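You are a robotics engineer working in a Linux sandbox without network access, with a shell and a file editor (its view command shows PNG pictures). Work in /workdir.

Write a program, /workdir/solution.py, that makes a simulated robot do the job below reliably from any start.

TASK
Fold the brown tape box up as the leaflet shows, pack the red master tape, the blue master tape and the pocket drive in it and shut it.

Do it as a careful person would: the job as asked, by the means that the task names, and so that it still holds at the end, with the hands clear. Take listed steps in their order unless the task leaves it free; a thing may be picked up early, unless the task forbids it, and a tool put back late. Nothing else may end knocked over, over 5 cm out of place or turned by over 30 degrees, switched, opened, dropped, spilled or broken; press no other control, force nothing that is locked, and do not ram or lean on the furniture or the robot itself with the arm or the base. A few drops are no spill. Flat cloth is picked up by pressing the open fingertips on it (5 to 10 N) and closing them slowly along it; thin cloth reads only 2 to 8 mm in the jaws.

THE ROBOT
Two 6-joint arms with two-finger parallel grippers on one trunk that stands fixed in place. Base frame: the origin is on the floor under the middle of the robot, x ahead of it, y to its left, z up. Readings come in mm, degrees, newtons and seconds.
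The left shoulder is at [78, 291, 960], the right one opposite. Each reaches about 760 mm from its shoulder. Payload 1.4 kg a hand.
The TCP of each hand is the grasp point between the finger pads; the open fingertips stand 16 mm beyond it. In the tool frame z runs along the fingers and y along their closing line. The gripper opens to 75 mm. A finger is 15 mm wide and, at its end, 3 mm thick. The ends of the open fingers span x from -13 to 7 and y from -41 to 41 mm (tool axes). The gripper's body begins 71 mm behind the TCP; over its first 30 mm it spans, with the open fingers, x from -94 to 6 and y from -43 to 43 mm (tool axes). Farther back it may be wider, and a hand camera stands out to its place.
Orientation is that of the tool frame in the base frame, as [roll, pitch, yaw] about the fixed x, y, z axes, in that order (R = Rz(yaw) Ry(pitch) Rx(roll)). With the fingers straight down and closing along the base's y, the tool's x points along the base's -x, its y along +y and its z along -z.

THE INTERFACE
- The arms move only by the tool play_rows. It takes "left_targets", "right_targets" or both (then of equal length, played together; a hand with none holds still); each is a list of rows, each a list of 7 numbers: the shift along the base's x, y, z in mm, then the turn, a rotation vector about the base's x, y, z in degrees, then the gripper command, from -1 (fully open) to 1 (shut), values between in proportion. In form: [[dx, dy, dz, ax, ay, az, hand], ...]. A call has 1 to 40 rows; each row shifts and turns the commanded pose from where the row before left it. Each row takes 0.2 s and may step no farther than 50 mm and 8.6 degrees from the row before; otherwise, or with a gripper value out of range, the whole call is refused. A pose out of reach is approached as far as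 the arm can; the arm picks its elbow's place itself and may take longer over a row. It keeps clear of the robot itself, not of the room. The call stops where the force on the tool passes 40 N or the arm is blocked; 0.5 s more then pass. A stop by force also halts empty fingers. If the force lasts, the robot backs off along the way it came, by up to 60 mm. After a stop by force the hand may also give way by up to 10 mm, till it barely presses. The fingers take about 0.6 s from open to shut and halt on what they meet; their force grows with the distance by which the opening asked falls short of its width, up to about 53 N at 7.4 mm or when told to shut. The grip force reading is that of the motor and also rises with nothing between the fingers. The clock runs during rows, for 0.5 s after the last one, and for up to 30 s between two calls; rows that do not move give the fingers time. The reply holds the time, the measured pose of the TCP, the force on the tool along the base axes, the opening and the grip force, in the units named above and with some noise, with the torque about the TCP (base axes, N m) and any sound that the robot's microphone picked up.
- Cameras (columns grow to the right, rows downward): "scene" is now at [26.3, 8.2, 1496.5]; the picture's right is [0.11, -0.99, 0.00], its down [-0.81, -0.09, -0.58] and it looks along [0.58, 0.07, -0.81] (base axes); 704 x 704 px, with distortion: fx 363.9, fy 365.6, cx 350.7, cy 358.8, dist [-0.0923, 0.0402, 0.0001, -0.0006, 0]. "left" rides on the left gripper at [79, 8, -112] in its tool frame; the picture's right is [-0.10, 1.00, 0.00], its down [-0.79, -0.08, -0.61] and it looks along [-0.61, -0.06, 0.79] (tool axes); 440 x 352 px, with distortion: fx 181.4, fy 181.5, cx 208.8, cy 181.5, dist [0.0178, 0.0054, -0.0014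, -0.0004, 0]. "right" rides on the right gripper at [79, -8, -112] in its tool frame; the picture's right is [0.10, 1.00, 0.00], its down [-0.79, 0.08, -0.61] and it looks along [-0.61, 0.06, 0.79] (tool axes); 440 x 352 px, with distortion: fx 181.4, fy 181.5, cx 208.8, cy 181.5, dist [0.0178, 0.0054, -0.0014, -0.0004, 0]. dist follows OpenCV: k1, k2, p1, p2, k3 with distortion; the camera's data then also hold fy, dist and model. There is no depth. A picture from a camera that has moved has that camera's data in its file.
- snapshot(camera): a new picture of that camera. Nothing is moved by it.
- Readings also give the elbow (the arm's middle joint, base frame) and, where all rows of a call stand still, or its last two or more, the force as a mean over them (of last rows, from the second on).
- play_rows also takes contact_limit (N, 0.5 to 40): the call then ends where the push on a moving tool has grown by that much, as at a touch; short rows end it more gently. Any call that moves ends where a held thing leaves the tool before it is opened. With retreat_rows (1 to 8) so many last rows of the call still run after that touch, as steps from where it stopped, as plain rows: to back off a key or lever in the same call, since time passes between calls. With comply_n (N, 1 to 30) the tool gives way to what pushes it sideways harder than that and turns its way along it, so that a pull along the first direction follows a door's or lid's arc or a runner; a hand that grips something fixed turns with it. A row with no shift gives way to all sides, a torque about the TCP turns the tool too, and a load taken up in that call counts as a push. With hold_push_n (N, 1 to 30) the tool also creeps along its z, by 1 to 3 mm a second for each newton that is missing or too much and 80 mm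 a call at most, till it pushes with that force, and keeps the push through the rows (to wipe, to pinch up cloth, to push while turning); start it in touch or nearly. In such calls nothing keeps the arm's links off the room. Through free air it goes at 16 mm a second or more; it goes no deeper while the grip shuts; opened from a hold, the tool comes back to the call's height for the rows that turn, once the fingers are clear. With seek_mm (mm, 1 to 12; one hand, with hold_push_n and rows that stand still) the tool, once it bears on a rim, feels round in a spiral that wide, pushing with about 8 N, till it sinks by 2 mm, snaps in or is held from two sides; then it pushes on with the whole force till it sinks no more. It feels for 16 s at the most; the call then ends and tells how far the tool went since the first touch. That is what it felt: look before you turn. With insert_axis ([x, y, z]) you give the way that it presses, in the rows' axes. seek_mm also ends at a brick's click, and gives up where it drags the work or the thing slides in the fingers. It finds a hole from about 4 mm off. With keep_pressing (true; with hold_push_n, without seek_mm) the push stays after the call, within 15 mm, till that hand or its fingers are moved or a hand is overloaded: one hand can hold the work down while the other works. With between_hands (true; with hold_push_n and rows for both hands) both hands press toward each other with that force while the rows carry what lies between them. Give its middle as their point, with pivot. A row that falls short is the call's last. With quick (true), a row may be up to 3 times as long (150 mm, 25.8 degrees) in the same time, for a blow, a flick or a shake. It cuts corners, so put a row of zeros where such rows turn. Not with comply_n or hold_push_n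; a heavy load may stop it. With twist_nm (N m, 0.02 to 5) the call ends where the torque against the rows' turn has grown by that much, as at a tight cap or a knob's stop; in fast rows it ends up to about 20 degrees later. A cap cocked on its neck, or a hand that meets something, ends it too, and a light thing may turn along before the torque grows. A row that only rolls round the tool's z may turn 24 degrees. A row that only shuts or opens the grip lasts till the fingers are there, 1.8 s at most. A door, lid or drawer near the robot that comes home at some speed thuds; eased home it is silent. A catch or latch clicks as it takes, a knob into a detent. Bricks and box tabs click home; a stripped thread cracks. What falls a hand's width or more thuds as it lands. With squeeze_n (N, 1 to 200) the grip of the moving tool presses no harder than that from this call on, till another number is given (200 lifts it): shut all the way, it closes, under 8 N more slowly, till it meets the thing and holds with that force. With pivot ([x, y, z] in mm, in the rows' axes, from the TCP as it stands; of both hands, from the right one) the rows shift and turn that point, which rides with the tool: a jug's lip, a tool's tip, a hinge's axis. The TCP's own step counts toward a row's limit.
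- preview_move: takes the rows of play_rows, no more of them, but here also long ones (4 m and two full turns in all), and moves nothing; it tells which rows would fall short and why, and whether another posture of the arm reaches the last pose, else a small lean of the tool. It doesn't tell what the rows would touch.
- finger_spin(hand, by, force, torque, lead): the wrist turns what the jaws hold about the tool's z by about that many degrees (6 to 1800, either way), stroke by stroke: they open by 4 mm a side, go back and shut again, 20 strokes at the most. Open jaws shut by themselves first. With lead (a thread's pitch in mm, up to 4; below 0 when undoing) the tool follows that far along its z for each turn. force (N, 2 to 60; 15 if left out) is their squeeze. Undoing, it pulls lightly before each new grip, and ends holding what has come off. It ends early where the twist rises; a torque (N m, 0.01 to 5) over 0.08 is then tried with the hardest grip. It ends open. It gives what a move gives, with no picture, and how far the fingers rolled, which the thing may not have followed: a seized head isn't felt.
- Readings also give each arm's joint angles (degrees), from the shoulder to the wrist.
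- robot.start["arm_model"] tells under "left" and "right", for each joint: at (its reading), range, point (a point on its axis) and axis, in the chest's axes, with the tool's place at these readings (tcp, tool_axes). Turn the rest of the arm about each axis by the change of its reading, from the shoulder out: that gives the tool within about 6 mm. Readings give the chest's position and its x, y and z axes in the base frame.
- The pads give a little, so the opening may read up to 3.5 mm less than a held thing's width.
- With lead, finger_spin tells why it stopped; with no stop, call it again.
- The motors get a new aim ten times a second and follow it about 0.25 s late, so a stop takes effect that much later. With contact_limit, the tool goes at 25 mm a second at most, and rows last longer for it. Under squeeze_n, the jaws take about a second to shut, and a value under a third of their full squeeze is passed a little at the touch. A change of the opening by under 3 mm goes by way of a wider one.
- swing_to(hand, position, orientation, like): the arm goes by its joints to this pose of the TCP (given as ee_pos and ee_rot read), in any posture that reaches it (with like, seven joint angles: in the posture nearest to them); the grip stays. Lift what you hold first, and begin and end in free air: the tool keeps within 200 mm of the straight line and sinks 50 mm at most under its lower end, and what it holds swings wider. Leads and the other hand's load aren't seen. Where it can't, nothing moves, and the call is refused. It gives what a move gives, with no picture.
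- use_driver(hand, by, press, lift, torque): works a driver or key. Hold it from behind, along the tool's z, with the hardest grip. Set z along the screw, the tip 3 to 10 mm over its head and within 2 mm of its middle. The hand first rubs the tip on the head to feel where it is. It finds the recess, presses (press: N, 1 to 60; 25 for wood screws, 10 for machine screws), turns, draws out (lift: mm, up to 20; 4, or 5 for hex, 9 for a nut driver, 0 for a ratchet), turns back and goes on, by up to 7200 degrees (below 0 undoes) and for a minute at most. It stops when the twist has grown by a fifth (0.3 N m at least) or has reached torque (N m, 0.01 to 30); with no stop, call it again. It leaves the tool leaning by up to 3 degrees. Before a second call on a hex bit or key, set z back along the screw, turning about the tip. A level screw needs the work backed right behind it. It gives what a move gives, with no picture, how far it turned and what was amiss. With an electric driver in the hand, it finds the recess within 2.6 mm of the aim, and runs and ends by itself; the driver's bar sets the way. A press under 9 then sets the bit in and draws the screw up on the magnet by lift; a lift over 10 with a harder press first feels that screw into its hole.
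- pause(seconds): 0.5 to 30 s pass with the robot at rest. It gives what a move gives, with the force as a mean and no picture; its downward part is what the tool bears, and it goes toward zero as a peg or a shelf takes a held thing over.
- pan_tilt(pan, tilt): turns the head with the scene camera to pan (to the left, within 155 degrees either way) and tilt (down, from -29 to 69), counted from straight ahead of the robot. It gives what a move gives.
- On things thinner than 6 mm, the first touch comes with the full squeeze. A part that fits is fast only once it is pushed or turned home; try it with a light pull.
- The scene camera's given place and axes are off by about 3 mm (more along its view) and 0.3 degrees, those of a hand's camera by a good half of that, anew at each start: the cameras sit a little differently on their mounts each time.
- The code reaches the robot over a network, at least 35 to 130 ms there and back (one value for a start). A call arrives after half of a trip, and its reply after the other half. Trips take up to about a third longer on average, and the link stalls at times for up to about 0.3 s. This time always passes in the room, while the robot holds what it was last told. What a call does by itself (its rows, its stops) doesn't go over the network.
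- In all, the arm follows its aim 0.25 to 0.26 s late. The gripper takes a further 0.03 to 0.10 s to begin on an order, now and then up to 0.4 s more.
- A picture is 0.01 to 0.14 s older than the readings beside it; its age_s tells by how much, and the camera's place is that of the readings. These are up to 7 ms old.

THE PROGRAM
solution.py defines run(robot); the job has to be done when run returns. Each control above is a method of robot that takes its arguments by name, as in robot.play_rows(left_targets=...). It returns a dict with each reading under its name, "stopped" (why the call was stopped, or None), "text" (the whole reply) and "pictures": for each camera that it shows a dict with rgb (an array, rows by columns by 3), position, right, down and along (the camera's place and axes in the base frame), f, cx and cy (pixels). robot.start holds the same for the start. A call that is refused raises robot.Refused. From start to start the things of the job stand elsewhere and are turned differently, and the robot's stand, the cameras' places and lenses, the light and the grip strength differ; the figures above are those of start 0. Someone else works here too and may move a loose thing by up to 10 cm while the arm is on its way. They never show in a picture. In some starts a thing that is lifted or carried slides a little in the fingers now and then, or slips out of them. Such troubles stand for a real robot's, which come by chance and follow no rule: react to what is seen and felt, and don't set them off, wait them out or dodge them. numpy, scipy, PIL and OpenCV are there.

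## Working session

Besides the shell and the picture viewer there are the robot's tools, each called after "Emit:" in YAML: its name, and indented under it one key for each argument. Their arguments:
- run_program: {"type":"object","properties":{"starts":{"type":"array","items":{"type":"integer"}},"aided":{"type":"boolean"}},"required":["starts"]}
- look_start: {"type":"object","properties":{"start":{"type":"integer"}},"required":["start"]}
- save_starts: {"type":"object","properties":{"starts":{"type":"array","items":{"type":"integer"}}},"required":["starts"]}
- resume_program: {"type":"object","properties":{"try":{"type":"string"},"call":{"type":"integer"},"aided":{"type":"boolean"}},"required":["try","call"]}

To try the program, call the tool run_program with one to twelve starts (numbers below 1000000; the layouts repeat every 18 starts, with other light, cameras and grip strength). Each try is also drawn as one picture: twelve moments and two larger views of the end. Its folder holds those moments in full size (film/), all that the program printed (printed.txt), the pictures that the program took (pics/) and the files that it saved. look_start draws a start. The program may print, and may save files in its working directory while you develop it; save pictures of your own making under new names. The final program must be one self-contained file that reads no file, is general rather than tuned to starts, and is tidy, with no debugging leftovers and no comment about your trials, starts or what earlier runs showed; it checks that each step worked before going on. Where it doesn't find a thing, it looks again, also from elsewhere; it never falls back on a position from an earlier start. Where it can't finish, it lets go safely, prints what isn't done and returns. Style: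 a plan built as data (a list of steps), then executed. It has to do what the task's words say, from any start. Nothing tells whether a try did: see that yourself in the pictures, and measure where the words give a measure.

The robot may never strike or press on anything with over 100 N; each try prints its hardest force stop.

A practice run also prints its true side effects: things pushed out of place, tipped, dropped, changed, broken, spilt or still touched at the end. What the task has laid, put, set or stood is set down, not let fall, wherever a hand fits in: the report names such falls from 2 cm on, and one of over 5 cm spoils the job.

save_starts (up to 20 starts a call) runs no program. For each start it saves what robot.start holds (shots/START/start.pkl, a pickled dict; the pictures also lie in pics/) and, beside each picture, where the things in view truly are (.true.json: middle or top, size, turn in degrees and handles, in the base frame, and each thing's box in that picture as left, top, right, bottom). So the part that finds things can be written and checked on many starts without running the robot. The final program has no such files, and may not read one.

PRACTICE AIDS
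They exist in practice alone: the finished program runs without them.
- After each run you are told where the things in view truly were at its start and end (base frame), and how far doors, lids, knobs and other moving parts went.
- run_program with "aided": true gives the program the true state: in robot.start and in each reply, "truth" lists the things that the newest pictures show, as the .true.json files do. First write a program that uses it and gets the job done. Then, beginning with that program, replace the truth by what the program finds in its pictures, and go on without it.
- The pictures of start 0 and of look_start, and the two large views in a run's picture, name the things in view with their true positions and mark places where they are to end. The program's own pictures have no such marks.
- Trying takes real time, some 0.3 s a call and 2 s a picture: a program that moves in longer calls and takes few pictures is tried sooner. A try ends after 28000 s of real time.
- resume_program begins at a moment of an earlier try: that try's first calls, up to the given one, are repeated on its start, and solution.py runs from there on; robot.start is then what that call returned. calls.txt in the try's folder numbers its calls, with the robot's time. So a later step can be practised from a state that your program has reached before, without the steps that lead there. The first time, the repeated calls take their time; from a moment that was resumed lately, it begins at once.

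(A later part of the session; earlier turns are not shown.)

```bash
cd /workdir; cat src/p3_box.py src/p4_eyes.py
```

```text
# ---------------------------------------------------------------- the box

CARD = 3.0


def mirrored(half):
    return half + [(-x, y) for x, y in half[::-1]]


def box_panels():
    """For each panel of the flat blank: its parent, a point and the axis of its crease, and its outline.

    The box's x runs across it, away from the robot; its y runs from the front wall to the lid.
    """
    panels = {}

    def add(name, parent, pivot, axis, outline):
        panels[name] = (parent, vec(*pivot, 0), vec(*axis, 0), np.array([(x, y, 0.0) for x, y in outline]))

    add("base", None, (0, 0), (1, 0), mirrored([(91.5, -97), (91.5, 96)]))
    add("front wall", "base", (0, -97), (-1, 0), mirrored([(93, -148), (93, -97)]))
    add("wall top", "front wall", (0, -148), (-1, 0), mirrored([(90, -154.5), (90, -148)]))
    add("inner wall", "wall top", (0, -154.5), (-1, 0),
        mirrored([(32, -204.5), (33, -207.5), (67, -207.5), (68, -204.5), (87, -204.5), (89.5, -154.5)]))
    add("back wall", "base", (0, 96), (1, 0), mirrored([(92, 96), (92, 147)]))
    add("lid", "back wall", (0, 147), (1, 0), mirrored([(87.5, 147), (87.5, 331)]))
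    add("flap", "lid", (0, 331), (1, 0), mirrored([(82, 331), (71, 371)]))
    for s, name in ((1, "far"), (-1, "near")):
        def sided(outline):
            return [(s * x, y) for x, y in outline][::s]
        add(name + " side", "base", (s * 91.5, 0), (0, -s), sided([(91.5, -93.5), (143, -93.5), (143, 93), (91.5, 93)]))
        add(name + " front ear", name + " side", (0, -93.5), (-1, 0),
            sided([(94.5, -154), (131.5, -154), (141.5, -134), (141.5, -93.5), (94.5, -93.5)]))
        add(name + " back ear", name + " side", (0, 93), (1, 0),
            sided([(94.5, 93), (141.1, 93), (141.1, 131.5), (131.3, 151), (94.5, 151)]))
        add(name + " wing", "lid", (s * 86.5, 0), (0, -s),
            sided([(86.5, 151), (104, 160), (119, 178), (130, 199), (130, 306), (86.5, 323)]))
    return panels


PANELS = box_panels()
CREASES = [name for name in PANELS if name != "base"]


def placed_panels(angles):
    """The frame of each panel's middle plane in the box's frame, for the angles of the creases."""
    frames = {"base": Frame(Z * CARD / 2, np.eye(3))}
    for name, angle in zip(CREASES, angles):
        parent, pivot, axis, _ = PANELS[name]
        bend, above = turn(axis * angle), frames[parent]
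        frames[name] = Frame(above.origin + above.axes @ (pivot - bend @ pivot), above.axes @ bend)
    return frames


def rim_points(name, step=6.0):
    """Points along a panel's outline, its direction at each, and whether they lie on the panel's crease."""
    parent, pivot, axis, outline = PANELS[name]
    points, directions = [], []
    for a, b in zip(outline, np.roll(outline, -1, 0)):
        length = np.linalg.norm(b - a)
        count = int(length / step)
        points += [a + (b - a) * (i + 0.5) / count for i in range(count)]
        directions += [(b - a) / length] * count
    return np.array(points), np.array(directions), np.linalg.norm(np.cross(points - pivot, axis), axis=1) < 0.1 * bool(parent)


def slab(name):
    """The planes that bound a panel, without its tabs."""
    corners = np.maximum(PANELS[name][3], vec(-999, -204.5, 0))
    return np.unique(ConvexHull(np.vstack([corners + Z * CARD / 2, corners - Z * CARD / 2])).equations.round(6), axis=0)


RIMS = {name: rim_points(name) for name in PANELS}
SLABS = {name: slab(name) for name in PANELS}


def first_met(frames, eye, points):
    """The index of the first panel that the ray from an eye through each point meets; one past the last for none."""
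    depths = np.full((len(frames) + 1, len(points)), 1e6)
    for depth, (name, frame) in zip(depths, frames.items()):
        planes = SLABS[name]
        rate = (points - eye) @ frame.axes @ planes[:, :3].T + 1e-9
        crossing = -(planes[:, :3] @ frame.local(eye) + planes[:, 3]) / rate
        enter, leave = np.where(rate < 0, crossing, 0).max(1), np.where(rate > 0, crossing, np.inf).min(1)
        depth[:] = np.where(enter < leave, enter, np.inf)
    return depths.argmin(0)


def on_table(pose):
    return Frame(vec(*pose[:2], TABLE), rz(pose[2]))


# ---------------------------------------------------------------- seeing

def gripper_parts(opening, laden):
    """Corners, in the tool frame, of convex pieces that cover a gripper and what it holds."""
    parts = [[(x, y, z) for x in (-94, 8) for y in (-49, 49) for z in (-69, -108)],
             [(x, y, z) for x in (-78, -10) for y in (-34, 34) for z in (-100, -160)]]
    if laden:
        parts.append([(x, y, z) for x in (-58, 58) for y in (-32, 32) for z in (4, 25)])
    for s in (1, -1):
        levels = ((-6, 3, 4, 17), (-27, 4, 10, -10), (-78, 7, 26, -75))
        parts.append([(x, s * (opening / 2 + y), z) for low, high, thick, z in levels for x in (low, high) for y in (-1, thick)])
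    return [np.array(part, float) for part in parts]


CUBE = np.array([(x, y, z) for x in (-1, 1) for y in (-1, 1) for z in (-1, 1)], float)


class View:
    """A picture, with the arms' readings at its time."""

    def __init__(self, camera, picture, rig):
        self.camera, self.picture = camera, picture
        self.rgb = picture["rgb"].astype(np.float32)
        self.joints = {hand: rig.joints(hand) for hand in HANDS}
        self.openings = {hand: rig.width(hand) for hand in HANDS}
        self.laden = {hand: rig.laden(hand) for hand in HANDS}
        u, _, vt = np.linalg.svd(np.stack([picture[name] for name in ("right", "down", "along")], 1))
        self.given = Frame(picture["position"], u @ vt)
        self.brown = cv2.GaussianBlur(self.rgb[..., 0] - 0.55 * self.rgb[..., 2], (0, 0), 0.7)
        self.green = cv2.GaussianBlur(0.6 * self.rgb[..., 1], (0, 0), 0.7)
        self.light = cv2.GaussianBlur(self.rgb[..., 0], (0, 0), 2.0) + 25

    def pixels(self, points):
        """Where points, given in the camera's frame, show."""
        p = self.picture
        depth = np.maximum(points[..., 2], 8.0)
        x, y = points[..., 0] / depth, points[..., 1] / depth
        k1, k2, p1, p2, _ = p["dist"]
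        r = np.minimum(x * x + y * y, 2.5)
        scale = 1 + k1 * r + k2 * r * r
        return np.stack([p["f"] * (x * scale + 2 * p1 * x * y + p2 * (r + 2 * x * x)) + p["cx"],
                         p["fy"] * (y * scale + p1 * (r + 2 * y * y) + 2 * p2 * x * y) + p["cy"]], -1)

    def blank_mask(self):
        return np.zeros(self.rgb.shape[:2], np.uint8)

    def paint(self, mask, points):
        """Fills the convex hull of points, given in the camera's frame."""
        points = points[points[:, 2] > 8]
        if len(points) > 2:
            hull = cv2.convexHull(np.round(np.clip(self.pixels(points), -4000, 4000) * 4).astype(np.int32))
            cv2.fillConvexPoly(mask, hull, 1, shift=2)


def sample(image, pixels, order=1, outside=0.0):
    return map_coordinates(image, [pixels[..., 1], pixels[..., 0]], order=order, cval=outside)


class Outline:
    """Points on the box's edges in a view, for a camera pose in the box's frame and the creases' angles.

    Edges show where card ends, and where a standing panel borders on a level one, which is lit better.
    Their normals point away from the brighter side.
    """

    def __init__(self, view, camera, angles, hidden):
        self.view, self.hidden, frames, found = view, hidden, placed_panels(angles), []
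        facing = [np.sign(frame.local(camera.origin)[2]) for frame in frames.values()]
        lit = np.array([side * frame.axes[2, 2] for side, frame in zip(facing, frames.values())] + [0.0])
        for index, (name, frame) in enumerate(frames.items()):
            points, directions, on_crease = RIMS[name]
            across = np.cross(directions, points - frame.local(camera.origin)) * -facing[index]
            across /= np.linalg.norm(across, axis=1)[:, None]
            outward = np.sign(across[:, 2])
            outer_face = np.where(outward * frame.axes[2, 2] < -0.7, -outward, outward)
            for inner, face in [(0, outer_face), (1, np.full(len(points), facing[index]))][:1 + int(lit[index] < 0.5)]:
                shift = np.outer(face, Z) + np.cross(Z, directions) * (on_crease & (face > 0))[:, None]
                found.append(np.column_stack([np.tile((index, inner), (len(points), 1)), points + shift * CARD / 2, directions, across]))
        found = np.vstack(found)
        self.panel, self.inner, self.points, self.directions = found[:, 0].astype(int), found[:, 1] > 0, found[:, 2:5], found[:, 5:8]
        places, across = self.in_box(angles, self.points), self.in_box(angles, found[:, 8:], 0)
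        self.at, depth = view.pixels(camera.local(places)), camera.local(places)[:, 2]
        along, beside = (view.pixels(camera.local(places + step)) - self.at for step in (self.in_box(angles, self.directions, 0), across))
        scale = np.linalg.norm(along, axis=1) + 1e-9
        self.normals = along[:, ::-1] * vec(1, -1) / scale[:, None]
        pixels_per_mm = (beside * self.normals).sum(1) + 1e-9
        self.normals *= (np.sign(pixels_per_mm) * (1 - 2 * self.inner))[:, None]
        self.weights = np.minimum(1.0, 1.5 * scale)
        keep = (depth > 40) & (scale > 0.1)
        for reach in (-3.0, 3.0):
            keep &= sample(hidden, self.at + reach * self.normals, 0, 1) == 0
        for reach in (3.0, 5.0, -2.0):
            met = first_met(frames, camera.origin, (places + across * (reach / np.abs(pixels_per_mm))[:, None])[keep])
            if reach > 0:
                keep[keep] = np.where(self.inner[keep], lit[met] > 0.9, met == len(frames))
            else:
                keep[keep] = ~self.inner[keep] | (met == self.panel[keep])
        for name in ("panel", "inner", "points", "directions", "at", "normals", "weights"):
            setattr(self, name, getattr(self, name)[keep])
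        # Points of several panels that fall on one edge count once.
        apart = self.at - self.at[:, None]
        across, along = (np.abs((apart * way[:, None]).sum(2)) for way in (self.normals, self.normals[:, ::-1] * vec(1, -1)))
        self.weights /= ((across < 1.5) & (along < 3 * scale[keep, None])).sum(1)

    def in_box(self, angles, vectors, are_points=1):
        frames = list(placed_panels(angles).values())
        axes, origins = np.array([f.axes for f in frames]), np.array([f.origin for f in frames])
        return np.einsum("nij,nj->ni", axes[self.panel], vectors) + are_points * origins[self.panel]

    def pixels(self, camera, angles):
        return self.view.pixels(camera.local(self.in_box(angles, self.points)))

    def profiles(self, reach):
        """How sharp an edge there is, from 0 to 1, at each half pixel along each point's normal."""
        offsets = np.arange(-reach - 1, reach + 1.1, 0.5)
        pixels = self.at[:, None] + self.normals[:, None] * offsets[:, None]
        level = np.where(self.inner[:, None], sample(self.view.green, pixels), sample(self.view.brown, pixels))
        clear = sample(self.hidden, pixels, 0, 1) == 0
        drop = (level[:, :-4] - level[:, 4:]) * clear[:, :-4] * clear[:, 4:]
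        return offsets[2:-2], drop, np.tanh(np.maximum(drop, 0) / (0.16 * sample(self.view.light, pixels[:, 2:-2], outside=25)))

    def edges(self, reach):
        """For each point, how far along its normal the nearest edge lies, and how much that counts."""
        offsets, drop, sharp = self.profiles(reach + 1)
        peak = np.clip((np.maximum(drop, 0) * np.exp(-0.5 * (offsets / reach) ** 2)).argmax(1), 1, len(offsets) - 2)
        before, best, after = (drop[np.arange(len(peak)), peak + k] for k in (-1, 0, 1))
        between = np.clip(0.5 * (before - after) / np.minimum(before - 2 * best + after, -1e-6), -1, 1)
        return offsets[peak] + 0.5 * between, self.weights * sharp[np.arange(len(peak)), peak] ** 2

    def crosswise(self, angles):
        """For each point, how much its edge runs across the box rather than along it."""
        return np.clip(2 - 2 * self.in_box(angles, self.directions, 0)[:, 1] ** 2, 0, 1)

    def support(self, reach=1.5):
        """For each point, how well the picture shows an edge there."""
        return self.profiles(reach)[2].max(1) if len(self.at) else np.zeros(0)


ITEMS = {"pocket drive": (96.0, 50.0), "red tape": (80.0, 58.0), "blue tape": (80.0, 58.0)}
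THICK = 16.0
MAT_DEPTH = 320.0

POSE, ANGLES = slice(0, 3), slice(3, 17)
ARM = {"left": slice(17, 29), "right": slice(29, 41)}
MOUNT = {"left": slice(41, 47), "right": slice(47, 53), "scene": slice(53, 59)}
STATES, UNKNOWNS = 59, 21
ARM_SPREAD = vec(1.0, 1.0, 1.2, 2.5, 2.0, 2.0, 0.08, 0.15, 0.4, 14, 10, 8)


class Eyes:
    """A Kalman filter over the box's pose, its creases, and the errors of the arms and cameras."""

    def __init__(self, rig):
        self.rig, self.state, spread = rig, np.zeros(STATES), np.full(STATES, 0.02)
        for hand in HANDS:
            self.state[ARM[hand]][6:9] = 0.03, 0.25, 0.5
            spread[ARM[hand]] = ARM_SPREAD
            spread[MOUNT[hand]] = 1.3, 1.3, 1.8, 0.17, 0.17, 0.17
            rig.errors[hand] = self.state[ARM[hand]]
        spread[MOUNT["scene"]] = 2.5, 2.5, 3.5, 0.25, 0.25, 0.25
        self.covariance = np.diag(spread ** 2)
        self.random = np.random.default_rng(0)

    @property
    def pose(self):
        return self.state[POSE].copy()

    @property
    def box(self):
        return on_table(self.pose)

    def angle(self, crease):
        return self.state[ANGLES][CREASES.index(crease)]

    def expect(self, index, value, spread):
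        self.state[index] = value
        self.covariance[index, :] = self.covariance[:, index] = 0
        self.covariance[index, index] = spread ** 2

    def folded(self, crease, angle, spread=3.0):
        self.expect(ANGLES.start + CREASES.index(crease), angle, spread)

    def moved(self, pose=None, spread=4.0):
        """The box was touched, or put at a pose."""
        if pose is not None:
            self.state[POSE] = pose
        self.covariance[POSE, POSE] += np.diag(vec(spread, spread, spread / 3) ** 2)

    def doubt(self, amount, camera):
        """Lets the box's pose and its folded creases drift by some share of their range, and a camera's arm a little."""
        self.moved(spread=12 * amount)
        self.covariance[ANGLES, ANGLES] += np.diag((np.abs(self.state[ANGLES]) > 2) * (7 * amount) ** 2)
        if camera in HANDS:
            self.covariance[ARM[camera], ARM[camera]] += np.diag((0.04 * ARM_SPREAD) ** 2)

    def take(self, camera):
        self.rig.wait(0.5)
        return View(camera, self.rig.robot.snapshot(camera=camera)["pictures"][camera], self.rig)

    def camera(self, view, state=None):
        """Where a view's camera truly is."""
        state = self.state if state is None else state
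        frame = view.given
        if view.camera in HANDS:
            q = view.joints[view.camera]
            read, true = Frame(*forward(view.camera, q)[:2]), Frame(*true_pose(view.camera, q, state[ARM[view.camera]]))
            mount = frame.seen_from(read)
< truncated lines 302-303 >
...me.nudged(state[MOUNT[view.camera]])

    def hidden(self, view):
        """The part of a view that the robot itself covers."""
        mask, camera = view.blank_mask(), self.camera(view)
        if view.camera == "scene":
            view.paint(mask, camera.local(np.array([(x, y, 960) for x in (-40, 130) for y in np.linspace(-360, 360, 7)])))
        for hand in HANDS:
            errors = self.state[ARM[hand]]
            tcp, axes, joints, _ = forward(hand, bent(hand, view.joints[hand], errors))
            tool = Frame(tcp + errors[9:12], axes).seen_from(camera)
            parts = gripper_parts(view.openings[hand], view.laden[hand])
            if hand != view.camera:
                parts.append(np.vstack([vec(85, 0, -118) + 28 * CUBE, vec(-10, 0, -135) + 14 * CUBE]))
                for a, b, radius in zip(joints[1:4], joints[2:5], (48, 42, 42)):
                    ends = camera.local(np.array([a, b]) + errors[9:12])
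                    view.paint(mask, np.vstack([end + radius * CUBE for end in np.linspace(*ends, 4)]))
            for part in parts:
                view.paint(mask, tool.world(part))
        return cv2.dilate(mask, np.ones((5, 5), np.uint8))

    def outline(self, view, angles=None):
        return Outline(view, self.camera(view).seen_from(self.box), self.state[ANGLES] if angles is None else angles,
                       self.hidden(view))

    def trust_head(self):
        """Takes the head's camera as the reference from now on."""
        for index in range(MOUNT["scene"].start, MOUNT["scene"].stop):
            self.expect(index, self.state[index], 0.01)

    def fit(self, view, guesses=({},), poses=()):
        """Fits the box's silhouette to a view, for each guess at the angles of creases; says whether the box was found.

        It is sought near its last pose and near the given ones.
        """
        hidden, trials, before = self.hidden(view), [], (self.state.copy(), self.covariance.copy())
        for pose in [(), *poses]:
            for guess in guesses:
                for index, (value, spread) in enumerate(zip(pose, (8.0, 8.0, 3.0))):
                    self.expect(index, value, spread)
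                for crease, angle in guess.items():
                    self.folded(crease, angle, 8.5)
                trials.append(self.trial(view, hidden))
                self.state[:], self.covariance = before[0], before[1].copy()
        _, state, covariance = max(trials, key=lambda trial: trial[0])
        if state is None:
            return False
        self.state[:], self.covariance = state, covariance
        return True

    def trial(self, view, hidden):
        """The score of the best silhouette near the expected one, and the filter's state and covariance with it."""
        failure = -np.inf, None, None
        seen = lambda state: self.camera(view, state).seen_from(on_table(state[POSE]))
        camera, angles = seen(self.state), self.state[ANGLES].copy()
        # The unknowns: a nudge of the camera, changes of the angles, and how far blur shifts all edges.
        link = np.zeros((UNKNOWNS, STATES))
        for i, step in enumerate(0.01 * np.eye(STATES)):
            other = seen(self.state + step).seen_from(camera)
            link[:6, i] = np.r_[other.origin, turn_of(other.axes)] / 0.01
        link[6:-1, ANGLES] = np.eye(len(CREASES))
        jitter = vec(0.6, 0.6, 0.6, 0.25, 0.25, 0.25) * (0.25 if view.camera == "scene" else 1.0)
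        prior = link @ self.covariance @ link.T + np.diag(np.r_[jitter, np.zeros(len(CREASES)), 0.4] ** 2)
        firmness, change = np.linalg.inv(prior), np.zeros(UNKNOWNS)
        for reach in (None, 6.0, 4.0, 2.5, 2.0):
            outline = Outline(view, camera.nudged(change), angles + change[6:-1], hidden)
            if len(outline.at) < 25:
                return failure
            shift = lambda c: ((outline.pixels(camera.nudged(c), angles + c[6:-1]) - outline.at) * outline.normals).sum(1) + c[-1]
            slopes = np.stack([(shift(change + 0.05 * e) - change[-1]) / 0.05 for e in np.eye(UNKNOWNS)], 1)
            if reach is None:
                change = self.search(outline, slopes, prior)
                continue
            edge, trust = outline.edges(reach)
            step = np.zeros(UNKNOWNS)
            for _ in range(6):
                weights = 0.6 * trust / (1 + ((edge - change[-1] - slopes @ step) / (0.35 * reach)) ** 2) ** 2
                information = slopes.T @ (slopes * weights[:, None]) + firmness
                step = np.linalg.solve(information, slopes.T @ (weights * (edge - change[-1])) - firmness @ change)
            change = change + step
        support, surprise = outline.support(), change @ firmness @ change
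        crosswise = outline.crosswise(angles + change[6:-1])
        shares = [(share @ support + 2) / (share.sum() + 2) for share in outline.weights * np.array([crosswise, 1 - crosswise])]
        self.last = shares, surprise, len(support)  # DEV
        if min(shares) < 0.45 or np.mean(shares) < 0.55 or surprise > 80:
            return failure
        gain = self.covariance @ link.T @ firmness
        return (outline.weights @ (support - 0.45) - 0.2 * surprise, self.state + gain @ change,
                self.covariance - gain @ (prior - np.linalg.inv(information)) @ gain.T)

    def search(self, outline, slopes, prior):
        """The change, among those that the prior allows, that lays the most points on edges."""
        reach = float(np.clip(np.ceil(3 * np.sqrt(np.einsum("ij,jk,ik->i", slopes, prior, slopes)).max()), 4, 45))
        offsets, _, sharp = outline.profiles(reach)
        root, middle, spread = np.linalg.cholesky(prior), np.zeros(UNKNOWNS), 1.3 * np.eye(UNKNOWNS)
        for blur in np.geomspace(reach / 6, 0.8, 7):
            soft = cv2.GaussianBlur(cv2.dilate(sharp, np.ones((1, 2 * int(blur) + 1))), (0, 1), 2 * blur) * outline.weights[:, None]
            trials = middle + self.random.normal(size=(1200, UNKNOWNS)) @ spread.T
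            index = np.clip(np.round((trials @ (slopes @ root).T - offsets[0]) * 2), 0, len(offsets) - 1).astype(int)
            scores = soft[np.arange(len(soft)), index].sum(1) - 0.3 * (trials ** 2).sum(1)
            best = trials[np.argsort(-scores)[:60]]
            middle, spread = best.mean(0), np.linalg.cholesky(1.3 * np.cov(best.T) + 1e-4 * np.eye(UNKNOWNS))
        return root @ middle

    def overhead(self, view, image, frame, count, pitch, height):
        """An image of a view, redrawn as from above at a height, count cells to each side of a frame's origin."""
        line = pitch * np.arange(-count, count + 1, dtype=np.float32)
        plane = frame.seen_from(self.camera(view))
        origin, axes = plane.at(0, 0, height).astype(np.float32), plane.axes.astype(np.float32)
        pixels = view.pixels(origin + line[:, None, None] * axes[:, 0] + line[:, None] * axes[:, 1]).astype(np.float32)
        return cv2.remap(image, pixels, None, cv2.INTER_LINEAR)

    def match(self, view, names, centre, reach, pitch, yaws):
        """For each named item, the scores and the poses of its best matches near a centre.

        Colour counts only in the head's view, since labels glare in the hands' views.
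        """
        image = np.dstack([np.log(view.rgb + 20), 1 - self.hidden(view)]).astype(np.float32)
        cells, margin = int(reach / pitch), int(64 / pitch)
        line, best = pitch * np.arange(-cells - margin, cells + margin + 1), {name: [] for name in names}
        size = lambda length: 2 * int(length / pitch / 2) + 1
        step = max(1, int(round((2.5 if view.camera == "scene" else 1.5) / pitch)))

        def at(plane, x, y):
            i, j = (margin + int(round(d / pitch)) for d in (x, y))
            return plane[i:i + 2 * cells + 1, j:j + 2 * cells + 1]
        for yaw in yaws:
            frame = on_table((*centre, yaw))
            eye = frame.local(self.camera(view).origin)
            foot, top = (self.overhead(view, image, frame, cells + margin, pitch, height) for height in (0, THICK))
            edges = {}
            for axis in (0, 1):
                sharp = []
                for plane in (foot, top):
                    smooth = cv2.blur(plane, (size(20), 1) if axis == 0 else (1, size(20)))
                    ahead, behind = np.roll(smooth, step, axis), np.roll(smooth, -step, axis)
                    change = cv2.transform(cv2.absdiff(ahead, behind), np.array([[1, 1, 1, 0]], np.float32))
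                    sharp.append(np.where(ahead[..., 3] + behind[..., 3] > 1.9, change / (change + 0.25), 0.3))
                for sign in (1, -1):
                    faces_eye = np.expand_dims(sign * (eye[axis] - line) > 0, 1 - axis)
                    edges[axis, sign] = np.where(faces_eye, *sharp)
            patch = cv2.blur(top, (size(12), size(50)))
            label, body = at(patch, 0, 14), at(patch, 0, -14)
            lighter = (label[..., :3].sum(-1) > body[..., :3].sum(-1))[..., None]
            label, body = np.where(lighter, label, body), np.where(lighter, body, label)
            tint = body[..., 0] - body[..., 1] - label[..., 0] + label[..., 1]
            strip = cv2.blur(top[..., 1], (size(4), size(32)))
            lettering = np.minimum(at(strip, 0, 10), at(strip, 0, -10)) - at(strip, 0, 0)
            glare = at(cv2.blur((top[..., 1] > np.log(250)).astype(np.float32), (size(40), size(80))), 0, 0) > 0.15
            lettering = np.maximum(lettering, np.where(glare, 0.03, -0.01))
            colours = {"pocket drive": np.minimum(0.03 + 2 * lettering, label[..., 2] - np.log(72)),
                       "red tape": np.minimum(tint, body[..., 0] - body[..., 1] - 0.2),
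                       "blue tape": np.minimum(0.1 - tint, body[..., 2] - body[..., 0] - 0.2)}
            x, y = (line[margin:-margin] + (frame.origin @ frame.axes)[axis] for axis in (0, 1))
            unlikely = np.maximum(0.8 - np.minimum(label[..., 3], body[..., 3]), 0) + np.maximum(np.hypot(x[:, None], y) - 780, 0) / 300
            for name in names:
                sides = []
                for (axis, sign), edge in edges.items():
                    out, along = ITEMS[name][axis] / 2, ITEMS[name][1 - axis] / 2 - 12
                    spots = np.linspace(-along, along, 2 + 2 * axis)
                    sides.append(sum(at(edge, *(sign * out, spot)[::1 - 2 * axis]) - 0.5 * at(edge, *(sign * (out + 10), spot)[::1 - 2 * axis])
                                     for spot in spots) / len(spots))
                score = (sum(sides) / 4 + np.minimum.reduce(sides)) / 2 - unlikely
                score += 2 * (view.camera == "scene") * np.minimum(colours[name] - 0.15, 0)
                for _ in range(3):
                    cell = np.array(np.unravel_index(score.argmax(), score.shape))
                    best[name].append((float(score.max()), vec(*frame.at(*(pitch * (cell - cells)))[:2], yaw)))
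                    score = cv2.circle(score, (int(cell[1]), int(cell[0])), int(40 / pitch), -9.0, -1)
        return {name: sorted(found, key=lambda match: -match[0]) for name, found in best.items()}

    def refine(self, view, name, pose, reach=16.0):
        """The score and the pose of an item's best match near a place."""
        _, pose = self.match(view, [name], pose[:2], reach, 1.5, np.arange(0, 180, 3.0))[name][0]
        return self.match(view, [name], pose[:2], 5.0, 1.0, pose[2] + np.arange(-3, 3.1, 1.0))[name][0]

    def items(self, view, names, known, misled):
        """The scores and poses of the named items in a view of the desk, given where they were and where they proved not to be."""
        matches, found = self.match(view, names, vec(500, -170), 380, 2.5, np.arange(0, 180, 6.0)), {}
        near = lambda pose, places, reach: any(np.linalg.norm(pose[:2] - place[:2]) < reach for place in places)
        for name in sorted(names, key=lambda name: "tape" not in name):
            def merit(match):
                score, pose = match
                return (score + 0.1 * near(pose, [known[name]] if name in known else [], 20) - 0.2 * near(pose, misled[name], 20)
                        - near(pose, [other for _, other in found.values()], 46))
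            found[name] = self.refine(view, name, max(matches[name], key=merit)[1])
        return found

    def locate(self, view, guesses):
        """Searches the whole desk for the box, as it is now folded."""
        middle, cells, pitch, margin = vec(440, 130), 75, 4.0, 110
        image = self.overhead(view, np.dstack([view.brown, view.light, 1 - self.hidden(view)]), on_table((*middle, 0)),
                              cells + margin, pitch, CARD)
        brown, clear = cv2.GaussianBlur(image[..., 0], (0, 0), 1.0), cv2.erode(image[..., 2], np.ones((5, 5)))
        slope = np.stack(np.gradient(brown), -1) * (clear / (0.05 * image[..., 1] + 1e-3))[..., None]
        ways = [np.tanh(-slope @ vec(cosd(a), sind(a))).astype(np.float32) for a in range(0, 360, 15)]
        camera, matches = self.camera(view), []
        rows = columns = 2 * cells + 1
        for yaw in np.arange(-60, 61, 2.0):
            box = on_table((*middle, yaw))
            outline = Outline(view, camera.seen_from(box), self.state[ANGLES], view.blank_mask())
            rays = box.world(outline.in_box(self.state[ANGLES], outline.points)[~outline.inner]) - camera.origin
            spots = camera.origin + rays * (TABLE + CARD - camera.origin[2]) / rays[:, 2:]
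            planes = np.cross(camera.axes[:, :2] @ (outline.normals[~outline.inner, ::-1] * vec(-1, 1)).T, rays.T, axis=0).T
            score = np.zeros((rows, columns), np.float32)
            for (i, j), plane in zip(np.round((spots - box.origin)[:, :2] / pitch).astype(int) + margin, planes):
                score += ways[int(round(atan2d(plane[1], plane[0]) / 15)) % 24][i:i + rows, j:j + columns]
            cell = np.array(np.unravel_index(score.argmax(), score.shape))
            matches.append((score.max() / len(spots), vec(*(middle + pitch * (cell - cells)), yaw)))
        matches.sort(key=lambda match: -match[0])
        poses = [self.pose]
        for score, pose in matches:
            if score > 0.85 * matches[0][0] and all(np.any(np.abs(pose - other) > (12, 12, 5)) for other in poses):
                poses.append(pose)
        return self.fit(view, guesses, poses[1:4])

    def desk_edge(self, view):
        """The x of the desk's near edge, from the two long edges of the mat that lies along it."""
        middle, cells, pitch = 440.0, 160, 2.5
        image = self.overhead(view, np.dstack([np.log(view.rgb[..., 2] + 20), 1 - self.hidden(view)]),
                              on_table((middle, -150, 0)), cells, pitch, 0)
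        rise = (np.tanh(2 * (image[4:, :, 0] - image[:-4, :, 0])) * (image[4:, :, 1] * image[:-4, :, 1] > 0.9)).sum(1)
        depth = int(MAT_DEPTH / pitch)
        both = rise[depth:] + 0.5 * cv2.dilate(rise, np.ones((7, 1))).ravel()[:-depth]
        return middle + pitch * (both.argmax() + 2 - cells)
```

```bash
cd /workdir; cat src/p5_job.py src/p7_items.py
```

```text
# ---------------------------------------------------------------- what is known of the scene

class Job:
    """The robot, and where the box and the things are."""

    def __init__(self, robot):
        self.rig = Rig(robot)
        self.eyes = Eyes(self.rig)
        self.items, self.packed, self.desk_edge, self.guesses = {}, [], None, [{}]
        self.misled = {name: [] for name in ITEMS}

    @property
    def box(self):
        return self.eyes.box

    def expect(self, *guesses):
        """The box is about to be worked on; its creases will be at one of these guesses when it is next seen."""
        self.guesses = list(guesses)
        self.eyes.moved()

    def see(self, camera, find, doubts):
        """Brings the box's pose, its creases and the arm's errors up to date with a camera's picture."""
        view = self.eyes.take(camera)
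        for amount in doubts:
            self.eyes.doubt(amount, camera)
            found = find(view, self.guesses)
            check(self, view, found, self.guesses, 'overview' * (find == self.eyes.locate))  # DEV
            if found:
                self.guesses = [{}]
                return view
        raise Trouble("the box is not to be seen by the %s camera" % camera)

    def look(self, camera):
        self.see(camera, self.eyes.fit, (0.2, 1.0))

    def overview(self):
        """Finds the box with the head's camera, the hands out of the way."""
        self.rig.park(*HANDS)
        return self.see("scene", self.eyes.locate, (0.3, 1.0, 2.0))

    def find_items(self):
        """Finds the things that are not yet packed."""
        names = [name for name in ITEMS if name not in self.packed]
        view = self.overview()
        for name, (score, pose) in self.eyes.items(view, names, self.items, self.misled).items():
            self.items[name] = pose
            check_item(self, view, name, score, self.items[name])  # DEV
            if score < 0.3:
                raise Trouble("the %s is not to be seen" % name)

    def approach(self, hand, aim, height=75.0, from_above=False):
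        """Takes a hand to the goal that aim gives, and looks, until the box is seen where it was taken to be."""
        for _ in range(3):
            goal, guesses = aim(), self.guesses
            self.rig.travel(height, **{hand: goal})
            if from_above:
                with contextlib.suppress(Trouble):
                    self.look("scene")
                self.guesses = guesses
            self.look(hand)
            if np.linalg.norm(aim().place - goal.place) < 15:
                return
        raise Trouble("the box does not keep still")

    def station(self, purpose):
        """The pose of the box at which the hands reach what they have to, with the box well on the desk."""
        edge = self.desk_edge
        near = max(310, edge + 16)
        return vec(*{"far side": (max(395, edge + 60), 140, 18),
                     "near side": (near + 80, 130, 22),
                     "walls": (max(402, edge + 60), 128, 12 if edge < 175 else 6 if edge < 275 else 0),
                     "far wing": (max(388, edge + 80), 20, 8),
                     "near wing": (near + 138, 5, 12),
                     "flap": (max(410, edge + 90), 10, 4),
                     "packing": (max(400, edge + 70), 15, 0)}[purpose])


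def survey(job):
    """Finds the desk, the box and the things, and learns the arms' errors from the hands' views of the blank."""
    job.desk_edge = job.eyes.desk_edge(job.overview())
    say('desk', job.desk_edge)  # DEV
    for height, spin in ((140, 0), (100, 80)):
        job.rig.travel(**{hand: Goal(vec(340, y, TABLE + height), rz(-side_of(hand) * spin) @ DOWN, OPEN)
                          for hand, y in (("left", 230), ("right", -70))})
        for hand in HANDS:
            job.look(hand)
    job.find_items()
    job.eyes.trust_head()


# ---------------------------------------------------------------- pressing and sliding

def press_down(goal, force):
    """Sinks gently from above a goal and builds up a push."""
    return [goal.but(place=goal.place + 12 * Z, pace=16.0), goal.but(pace=6.0), goal.but(force=-force * Z, rows=4)]


def lift_off(rig, hand, height=30.0):
    goal = rig.goal[hand].eased()
    rig.go(hand, goal, goal.but(place=goal.place + 8 * Z, rows=1), goal.but(place=goal.place + height * Z, rows=1, pace=25.0))


def slide(rig, hand, goal, shift, push, grip):
    """Presses the fingertips on a flat thing and drags it along; grip is the share of the push that friction takes."""
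    pulling = goal.but(force=push * (grip * unit(shift) - Z), rows=2)
    end = pulling.but(place=goal.place + shift, pace=9.0)
    rig.go(hand, *press_down(goal, push), pulling, end, end.but(rows=2))
    tell(JOB, hand, 'slid', Frame(vec(0, 0, TABLE), np.eye(3)))  # DEV
    rig.go(hand, end.but(place=vec(*rig.where(hand)[:2], goal.place[2]), force=-push * Z, rows=2))
    lift_off(rig, hand)


def fingertips_on(rig, hand, spot, elbow):
    """The shut fingertips on a spot, the hand leaning as far as it has to in order to reach it."""
    outward = atan2d(*(spot - shoulder(hand))[1::-1])
    leaning = [Goal(spot, rz(outward) @ ry(-lean) @ rz(-90 * side_of(hand)) @ DOWN, 0) for lean in range(0, 51, 5)]
    return next((goal for goal in leaning if rig.reaches(hand, goal, elbow)), leaning[-1])


def hold_down(job, hand, y, push, lean):
    """Presses the shut fingertips on the box, the hand leaning away from the other one."""
    goal = lambda height: Goal(job.box.at(0, y, height), job.box.axes @ rx(-side_of(hand) * lean) @ DOWN, 0)
    job.approach(hand, lambda: goal(70))
    job.rig.go(hand, *press_down(goal(1), push))


def bring_box(job, pose, good=lambda: False):
    """Slides the box toward a pose until it is there or otherwise lies well."""
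    for _ in range(7):
        if good() or np.all(np.abs(job.eyes.pose - pose) < (9, 14, 3.5)):
            return
        if not shift_box(job, pose) and not drag_box(job, pose):
            return
        job.overview()
        say('  moved', REC.angles())  # DEV
    raise Trouble("the box would not slide into place")


def shift_box(job, pose):
    """Takes the box by a standing wall and slides it to a pose; says whether there was a wall within reach."""
    rig, eyes = job.rig, job.eyes

    def way(grip):
        _, x, y, spin = grip
        start = eyes.pose
        count = int(max(2, np.linalg.norm(pose[:2] - start[:2]) / 40, abs(pose[2] - start[2]) / 6))
        return [Goal(frame.at(x, y, 30), frame.axes @ rz(spin) @ DOWN, 0, pace=16.0)
                for frame in map(on_table, np.linspace(start, pose, count + 1))]
    grips = [(hand, 0, -94, 0) for hand in HANDS[::-1] if eyes.angle("inner wall") > 75]
    grips += [(hand, side * 92, y, spin) for side, name in ((1, "far side"), (-1, "near side")) if eyes.angle(name) > 70
              for hand in HANDS for y in (30, 0, 55, -40) for spin in (-90, 90)]
    grip = next((grip for grip in grips if all(rig.reaches(grip[0], goal, 8) and goal.place[0] > 255 for goal in way(grip))), None)
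    if grip is None:
        return False
    hand, over = grip[0], lambda goal: goal.but(place=goal.place + 45 * Z, opening=40)
    job.approach(hand, lambda: over(way(grip)[0]))
    path = way(grip)
    rig.go(hand, over(path[0]), path[0].but(opening=40), path[0], path[0].but(rows=3), *path[1:], path[-1].but(rows=2))
    rig.go(hand, path[-1].but(opening=40, rows=2), over(path[-1]))
    eyes.moved(pose, 8.0)
    return True


def drag_box(job, pose):
    """Presses on the base and drags the box, which hardly turns that way, toward a pose; says whether that could help."""
    goal = lambda height: fingertips_on(job.rig, "left", job.box.at(0, 55, height), 25)
    shift = lambda: on_table(pose).at(0, 55) - job.box.at(0, 55)
    if np.linalg.norm(shift()) < 9:
        return False
    job.approach("left", lambda: goal(70))
    slide(job.rig, "left", goal(1), unit(shift()) * min(130.0, np.linalg.norm(shift())), 7.0, 0.55)
    job.eyes.moved(spread=30.0)
    return True


# ---------------------------------------------------------------- the things to pack

GRIP_HEIGHT = 6.0
SPARE_SPOTS = [vec(x, y) for x in range(300, 470, 20) for y in range(-230, -500, -20)]
DRAGS = [length * vec(cosd(way), sind(way)) for length in (35, 60, 90, 125) for way in range(0, 360, 15)]
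PAD_SIDE = -200.0       # behind the mat and to the right of this y the desk bears a raised pad


def grasp_of(job, pose):
    """The grasp from above that the right hand can take of a thing at a pose, if any."""
    x, y, yaw = pose
    grasps = [Goal(vec(x, y, TABLE + GRIP_HEIGHT), rz(wrap(yaw, 180) + spin) @ DOWN, OPEN) for spin in (0, -180, 180)]
    return next((goal for goal in grasps if x > 265 and job.rig.reaches("right", goal, 8)), None)


def crowding(job, name, spot):
    """By how much a thing at a spot would come too near the blank, the other things, the desk's edge and the pad."""
    outside = vec(job.desk_edge + MAT_DEPTH - 8 - spot[0], spot[1] - PAD_SIDE)
    pad = np.linalg.norm(np.maximum(outside, 0)) + 2 * min(outside.max(), 0)
    lacks = [55 - gap_to_box(job, spot), 2 * (job.desk_edge + 65 - spot[0]), 55 - pad]
    lacks += [112 - np.linalg.norm(spot - pose[:2]) for other, pose in job.items.items() if other != name and other not in job.packed]
    return np.maximum(lacks, 0).sum()


def spare_spot(job, name):
    """A free place on the desk, well within the right hand's reach."""
    return min(SPARE_SPOTS, key=lambda spot: crowding(job, name, spot) + max(0, 80 - gap_to_box(job, spot))
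               + 0.08 * np.linalg.norm(spot - job.items[name][:2]))


def gap_to_box(job, spot):
    """How far a spot lies outside the flat blank."""
    x, y, _ = job.box.local(vec(*spot[:2], TABLE))
    return min(np.hypot(max(abs(x) - half, 0), max(front - y, y - 371, 0)) for half, front in ((143, -154), (93, -208)))


def in_the_way(job, name):
    x, y, _ = job.items[name]
    return gap_to_box(job, (x, y)) < 62 or not grasp_of(job, job.items[name]) or (y > -175 and abs(x - job.station("walls")[0]) < 215)


def sight(job, name, goal):
    """Hovers over a thing and looks; says whether it lies where it was taken to be."""
    job.rig.travel(right=goal.but(place=vec(*goal.place[:2], TABLE + 75)))
    view, expected = job.eyes.take("right"), job.items[name]
    score, job.items[name] = job.eyes.refine(view, name, expected, 32.0)
    check_item(job, view, name, score, job.items[name])  # DEV
    if score < 0.33:
        job.items[name] = expected
        job.find_items()
        job.rig.travel(right=goal.but(place=vec(*goal.place[:2], TABLE + 75)))
        return np.linalg.norm(job.items[name][:2] - expected[:2]) < 8
    return np.linalg.norm(job.items[name][:2] - expected[:2]) < 20


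def drag_item(job, name):
    """Presses a fingertip on a thing that is too far or too near to be grasped and draws it some way into reach."""
    def touch():
        spot = vec(*job.items[name][:2], TABLE + THICK)
        return Goal(spot, ry(12) @ DOWN, 0) if spot[0] < 300 else fingertips_on(job.rig, "right", spot, 15)

    def short(shift):
        spot = job.items[name][:2] + shift
        within = all(grasp_of(job, job.items[name] + np.append(shift + more * unit(shift), turned)) for more, turned in ((-14, -6), (-14, 6), (22, 0)))
        return 0 if within else max(5, np.linalg.norm(spot - shoulder("right")[:2]) - 485, 295 - spot[0])

    def cost(shift):
        crowded = [crowding(job, name, job.items[name][:2] + share * shift) for share in np.linspace(0.2, 1, 5)]
        return 2 * short(shift) + max(crowded) + np.mean(crowded) + 0.1 * np.linalg.norm(shift)
    if sight(job, name, touch().but(opening=OPEN)):
        longest = 65 if np.linalg.norm(job.items[name][:2] - shoulder("right")[:2]) > 640 else 130
        shifts = [shift for shift in DRAGS if np.linalg.norm(shift) < longest]
        shift = vec(*min([shift for shift in shifts if short(shift) <= max(0, short(vec(0, 0)) - 45)] or shifts, key=cost), 0)
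        start = touch().but(place=touch().place - 11 * unit(shift))
        job.rig.go("right", start.but(place=start.place + 35 * Z, rows=3))
        say('  drag', name, job.items[name].round(), shift.round())  # DEV
        slide(job.rig, "right", start, shift, 15.0, 0.45)
        job.items[name] = job.items[name] + shift
        job.find_items()
        say('  dragged', name, job.items[name].round())  # DEV


def pick_up(job, name):
    """Grasps a thing and lifts it a little; says whether that was done."""
    rig, grasp = job.rig, grasp_of(job, job.items[name])
    if grasp is None:
        drag_item(job, name)
        return False
    grasp = sight(job, name, grasp) and grasp_of(job, job.items[name])
    if not grasp:
        return False
    rig.aim("right", grasp.but(place=grasp.place + 36 * Z), grasp.but(place=grasp.place + 20 * Z, pace=8.0))
    rig.go("right", grasp.but(pace=8.0), grasp.but(rows=1))
    shut = grasp.but(opening=0)
    rig.go("right", shut, shut.but(rows=4))
    tell(job, 'right', 'grasp')  # DEV
    if abs(rig.width("right") - ITEMS[name][1] + 1) > 5:
        job.misled[name] += [job.items[name]] * (rig.width("right") < 10)
        rig.go("right", grasp.but(rows=3), grasp.but(place=grasp.place + 40 * Z))
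        job.find_items()
        return False
    rig.carrying = name
    rig.go("right", shut.but(place=grasp.place + 24 * Z, pace=10.0))
    return True


def set_down(job, name, goal):
    """Lowers the thing that is held until it rests, and lets go."""
    rig, loose = job.rig, goal.but(opening=ITEMS[name][1] + 7)
    if rig.width("right") < 30:
        raise Trouble("the %s slipped out of the hand" % name)
    rig.go("right", goal.but(place=goal.place + 10 * Z, pace=14.0), goal.but(pace=6.0), goal.but(force=-1.0 * Z, rows=2))
    tell(job, 'right', 'put')  # DEV
    if rig.where("right")[2] > goal.place[2] + 11:
        raise Trouble("the %s came down on something" % name)
    rig.carrying = None
    rig.go("right", loose.but(rows=3), loose.but(place=goal.place + 66 * Z, pace=14.0))


def put_aside(job, name):
    goal = Goal(vec(*spare_spot(job, name), TABLE + GRIP_HEIGHT), DOWN, 0)
    job.rig.travel(30.0 if gap_to_box(job, job.rig.where("right")) > 0 else 74.0, right=goal.but(place=goal.place + 24 * Z))
    set_down(job, name, goal)
    job.items[name] = vec(*goal.place[:2], 0)
    job.find_items()


def clear_desk(job):
    """Puts the things that lie on the blank, or where it will be worked on, aside."""
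    for _ in range(14):
        if job.rig.carrying:
            put_aside(job, job.rig.carrying)
        names = [name for name in ITEMS if in_the_way(job, name)]
        if not names:
            return
        pick_up(job, min(names, key=lambda name: job.items[name][0]))
    raise Trouble("the things could not be put aside")


def pack(job, name, x, y, spin):
    """Lays a thing at its place in the box."""
    rig = job.rig
    if not rig.carrying:
        bring_box(job, job.station("packing"))
        job.find_items()
        if not any(pick_up(job, name) for _ in range(8)):
            raise Trouble("the %s could not be picked up" % name)
    put = lambda y, height: Goal(job.box.at(x, y, height), job.box.axes @ rz(spin) @ DOWN, 0)
    if job.box.local(rig.where("right"))[1] < -150:
        rig.travel(30.0, right=put(-190, 30))
    job.approach("right", lambda: put(y, 74), height=74.0)
    rig.go("right", put(y, 74))
    set_down(job, name, put(y, CARD + GRIP_HEIGHT))
    job.packed.append(name)
    job.eyes.moved(spread=2.0)
    view = job.eyes.take("right")  # DEV
    check_item(job, view, name, *job.eyes.refine(view, name, put(y, 0).place, 24.0))  # DEV
    say('  packed', name, [np.r_[(rz(-REC.truth['']['yaw']) @ (vec(*t['centre']) - REC.truth['']['centre'])), wrap(t['yaw'] - REC.truth['']['yaw'], 180)].round() for t in REC.items] if REC.truth else '')  # DEV
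```

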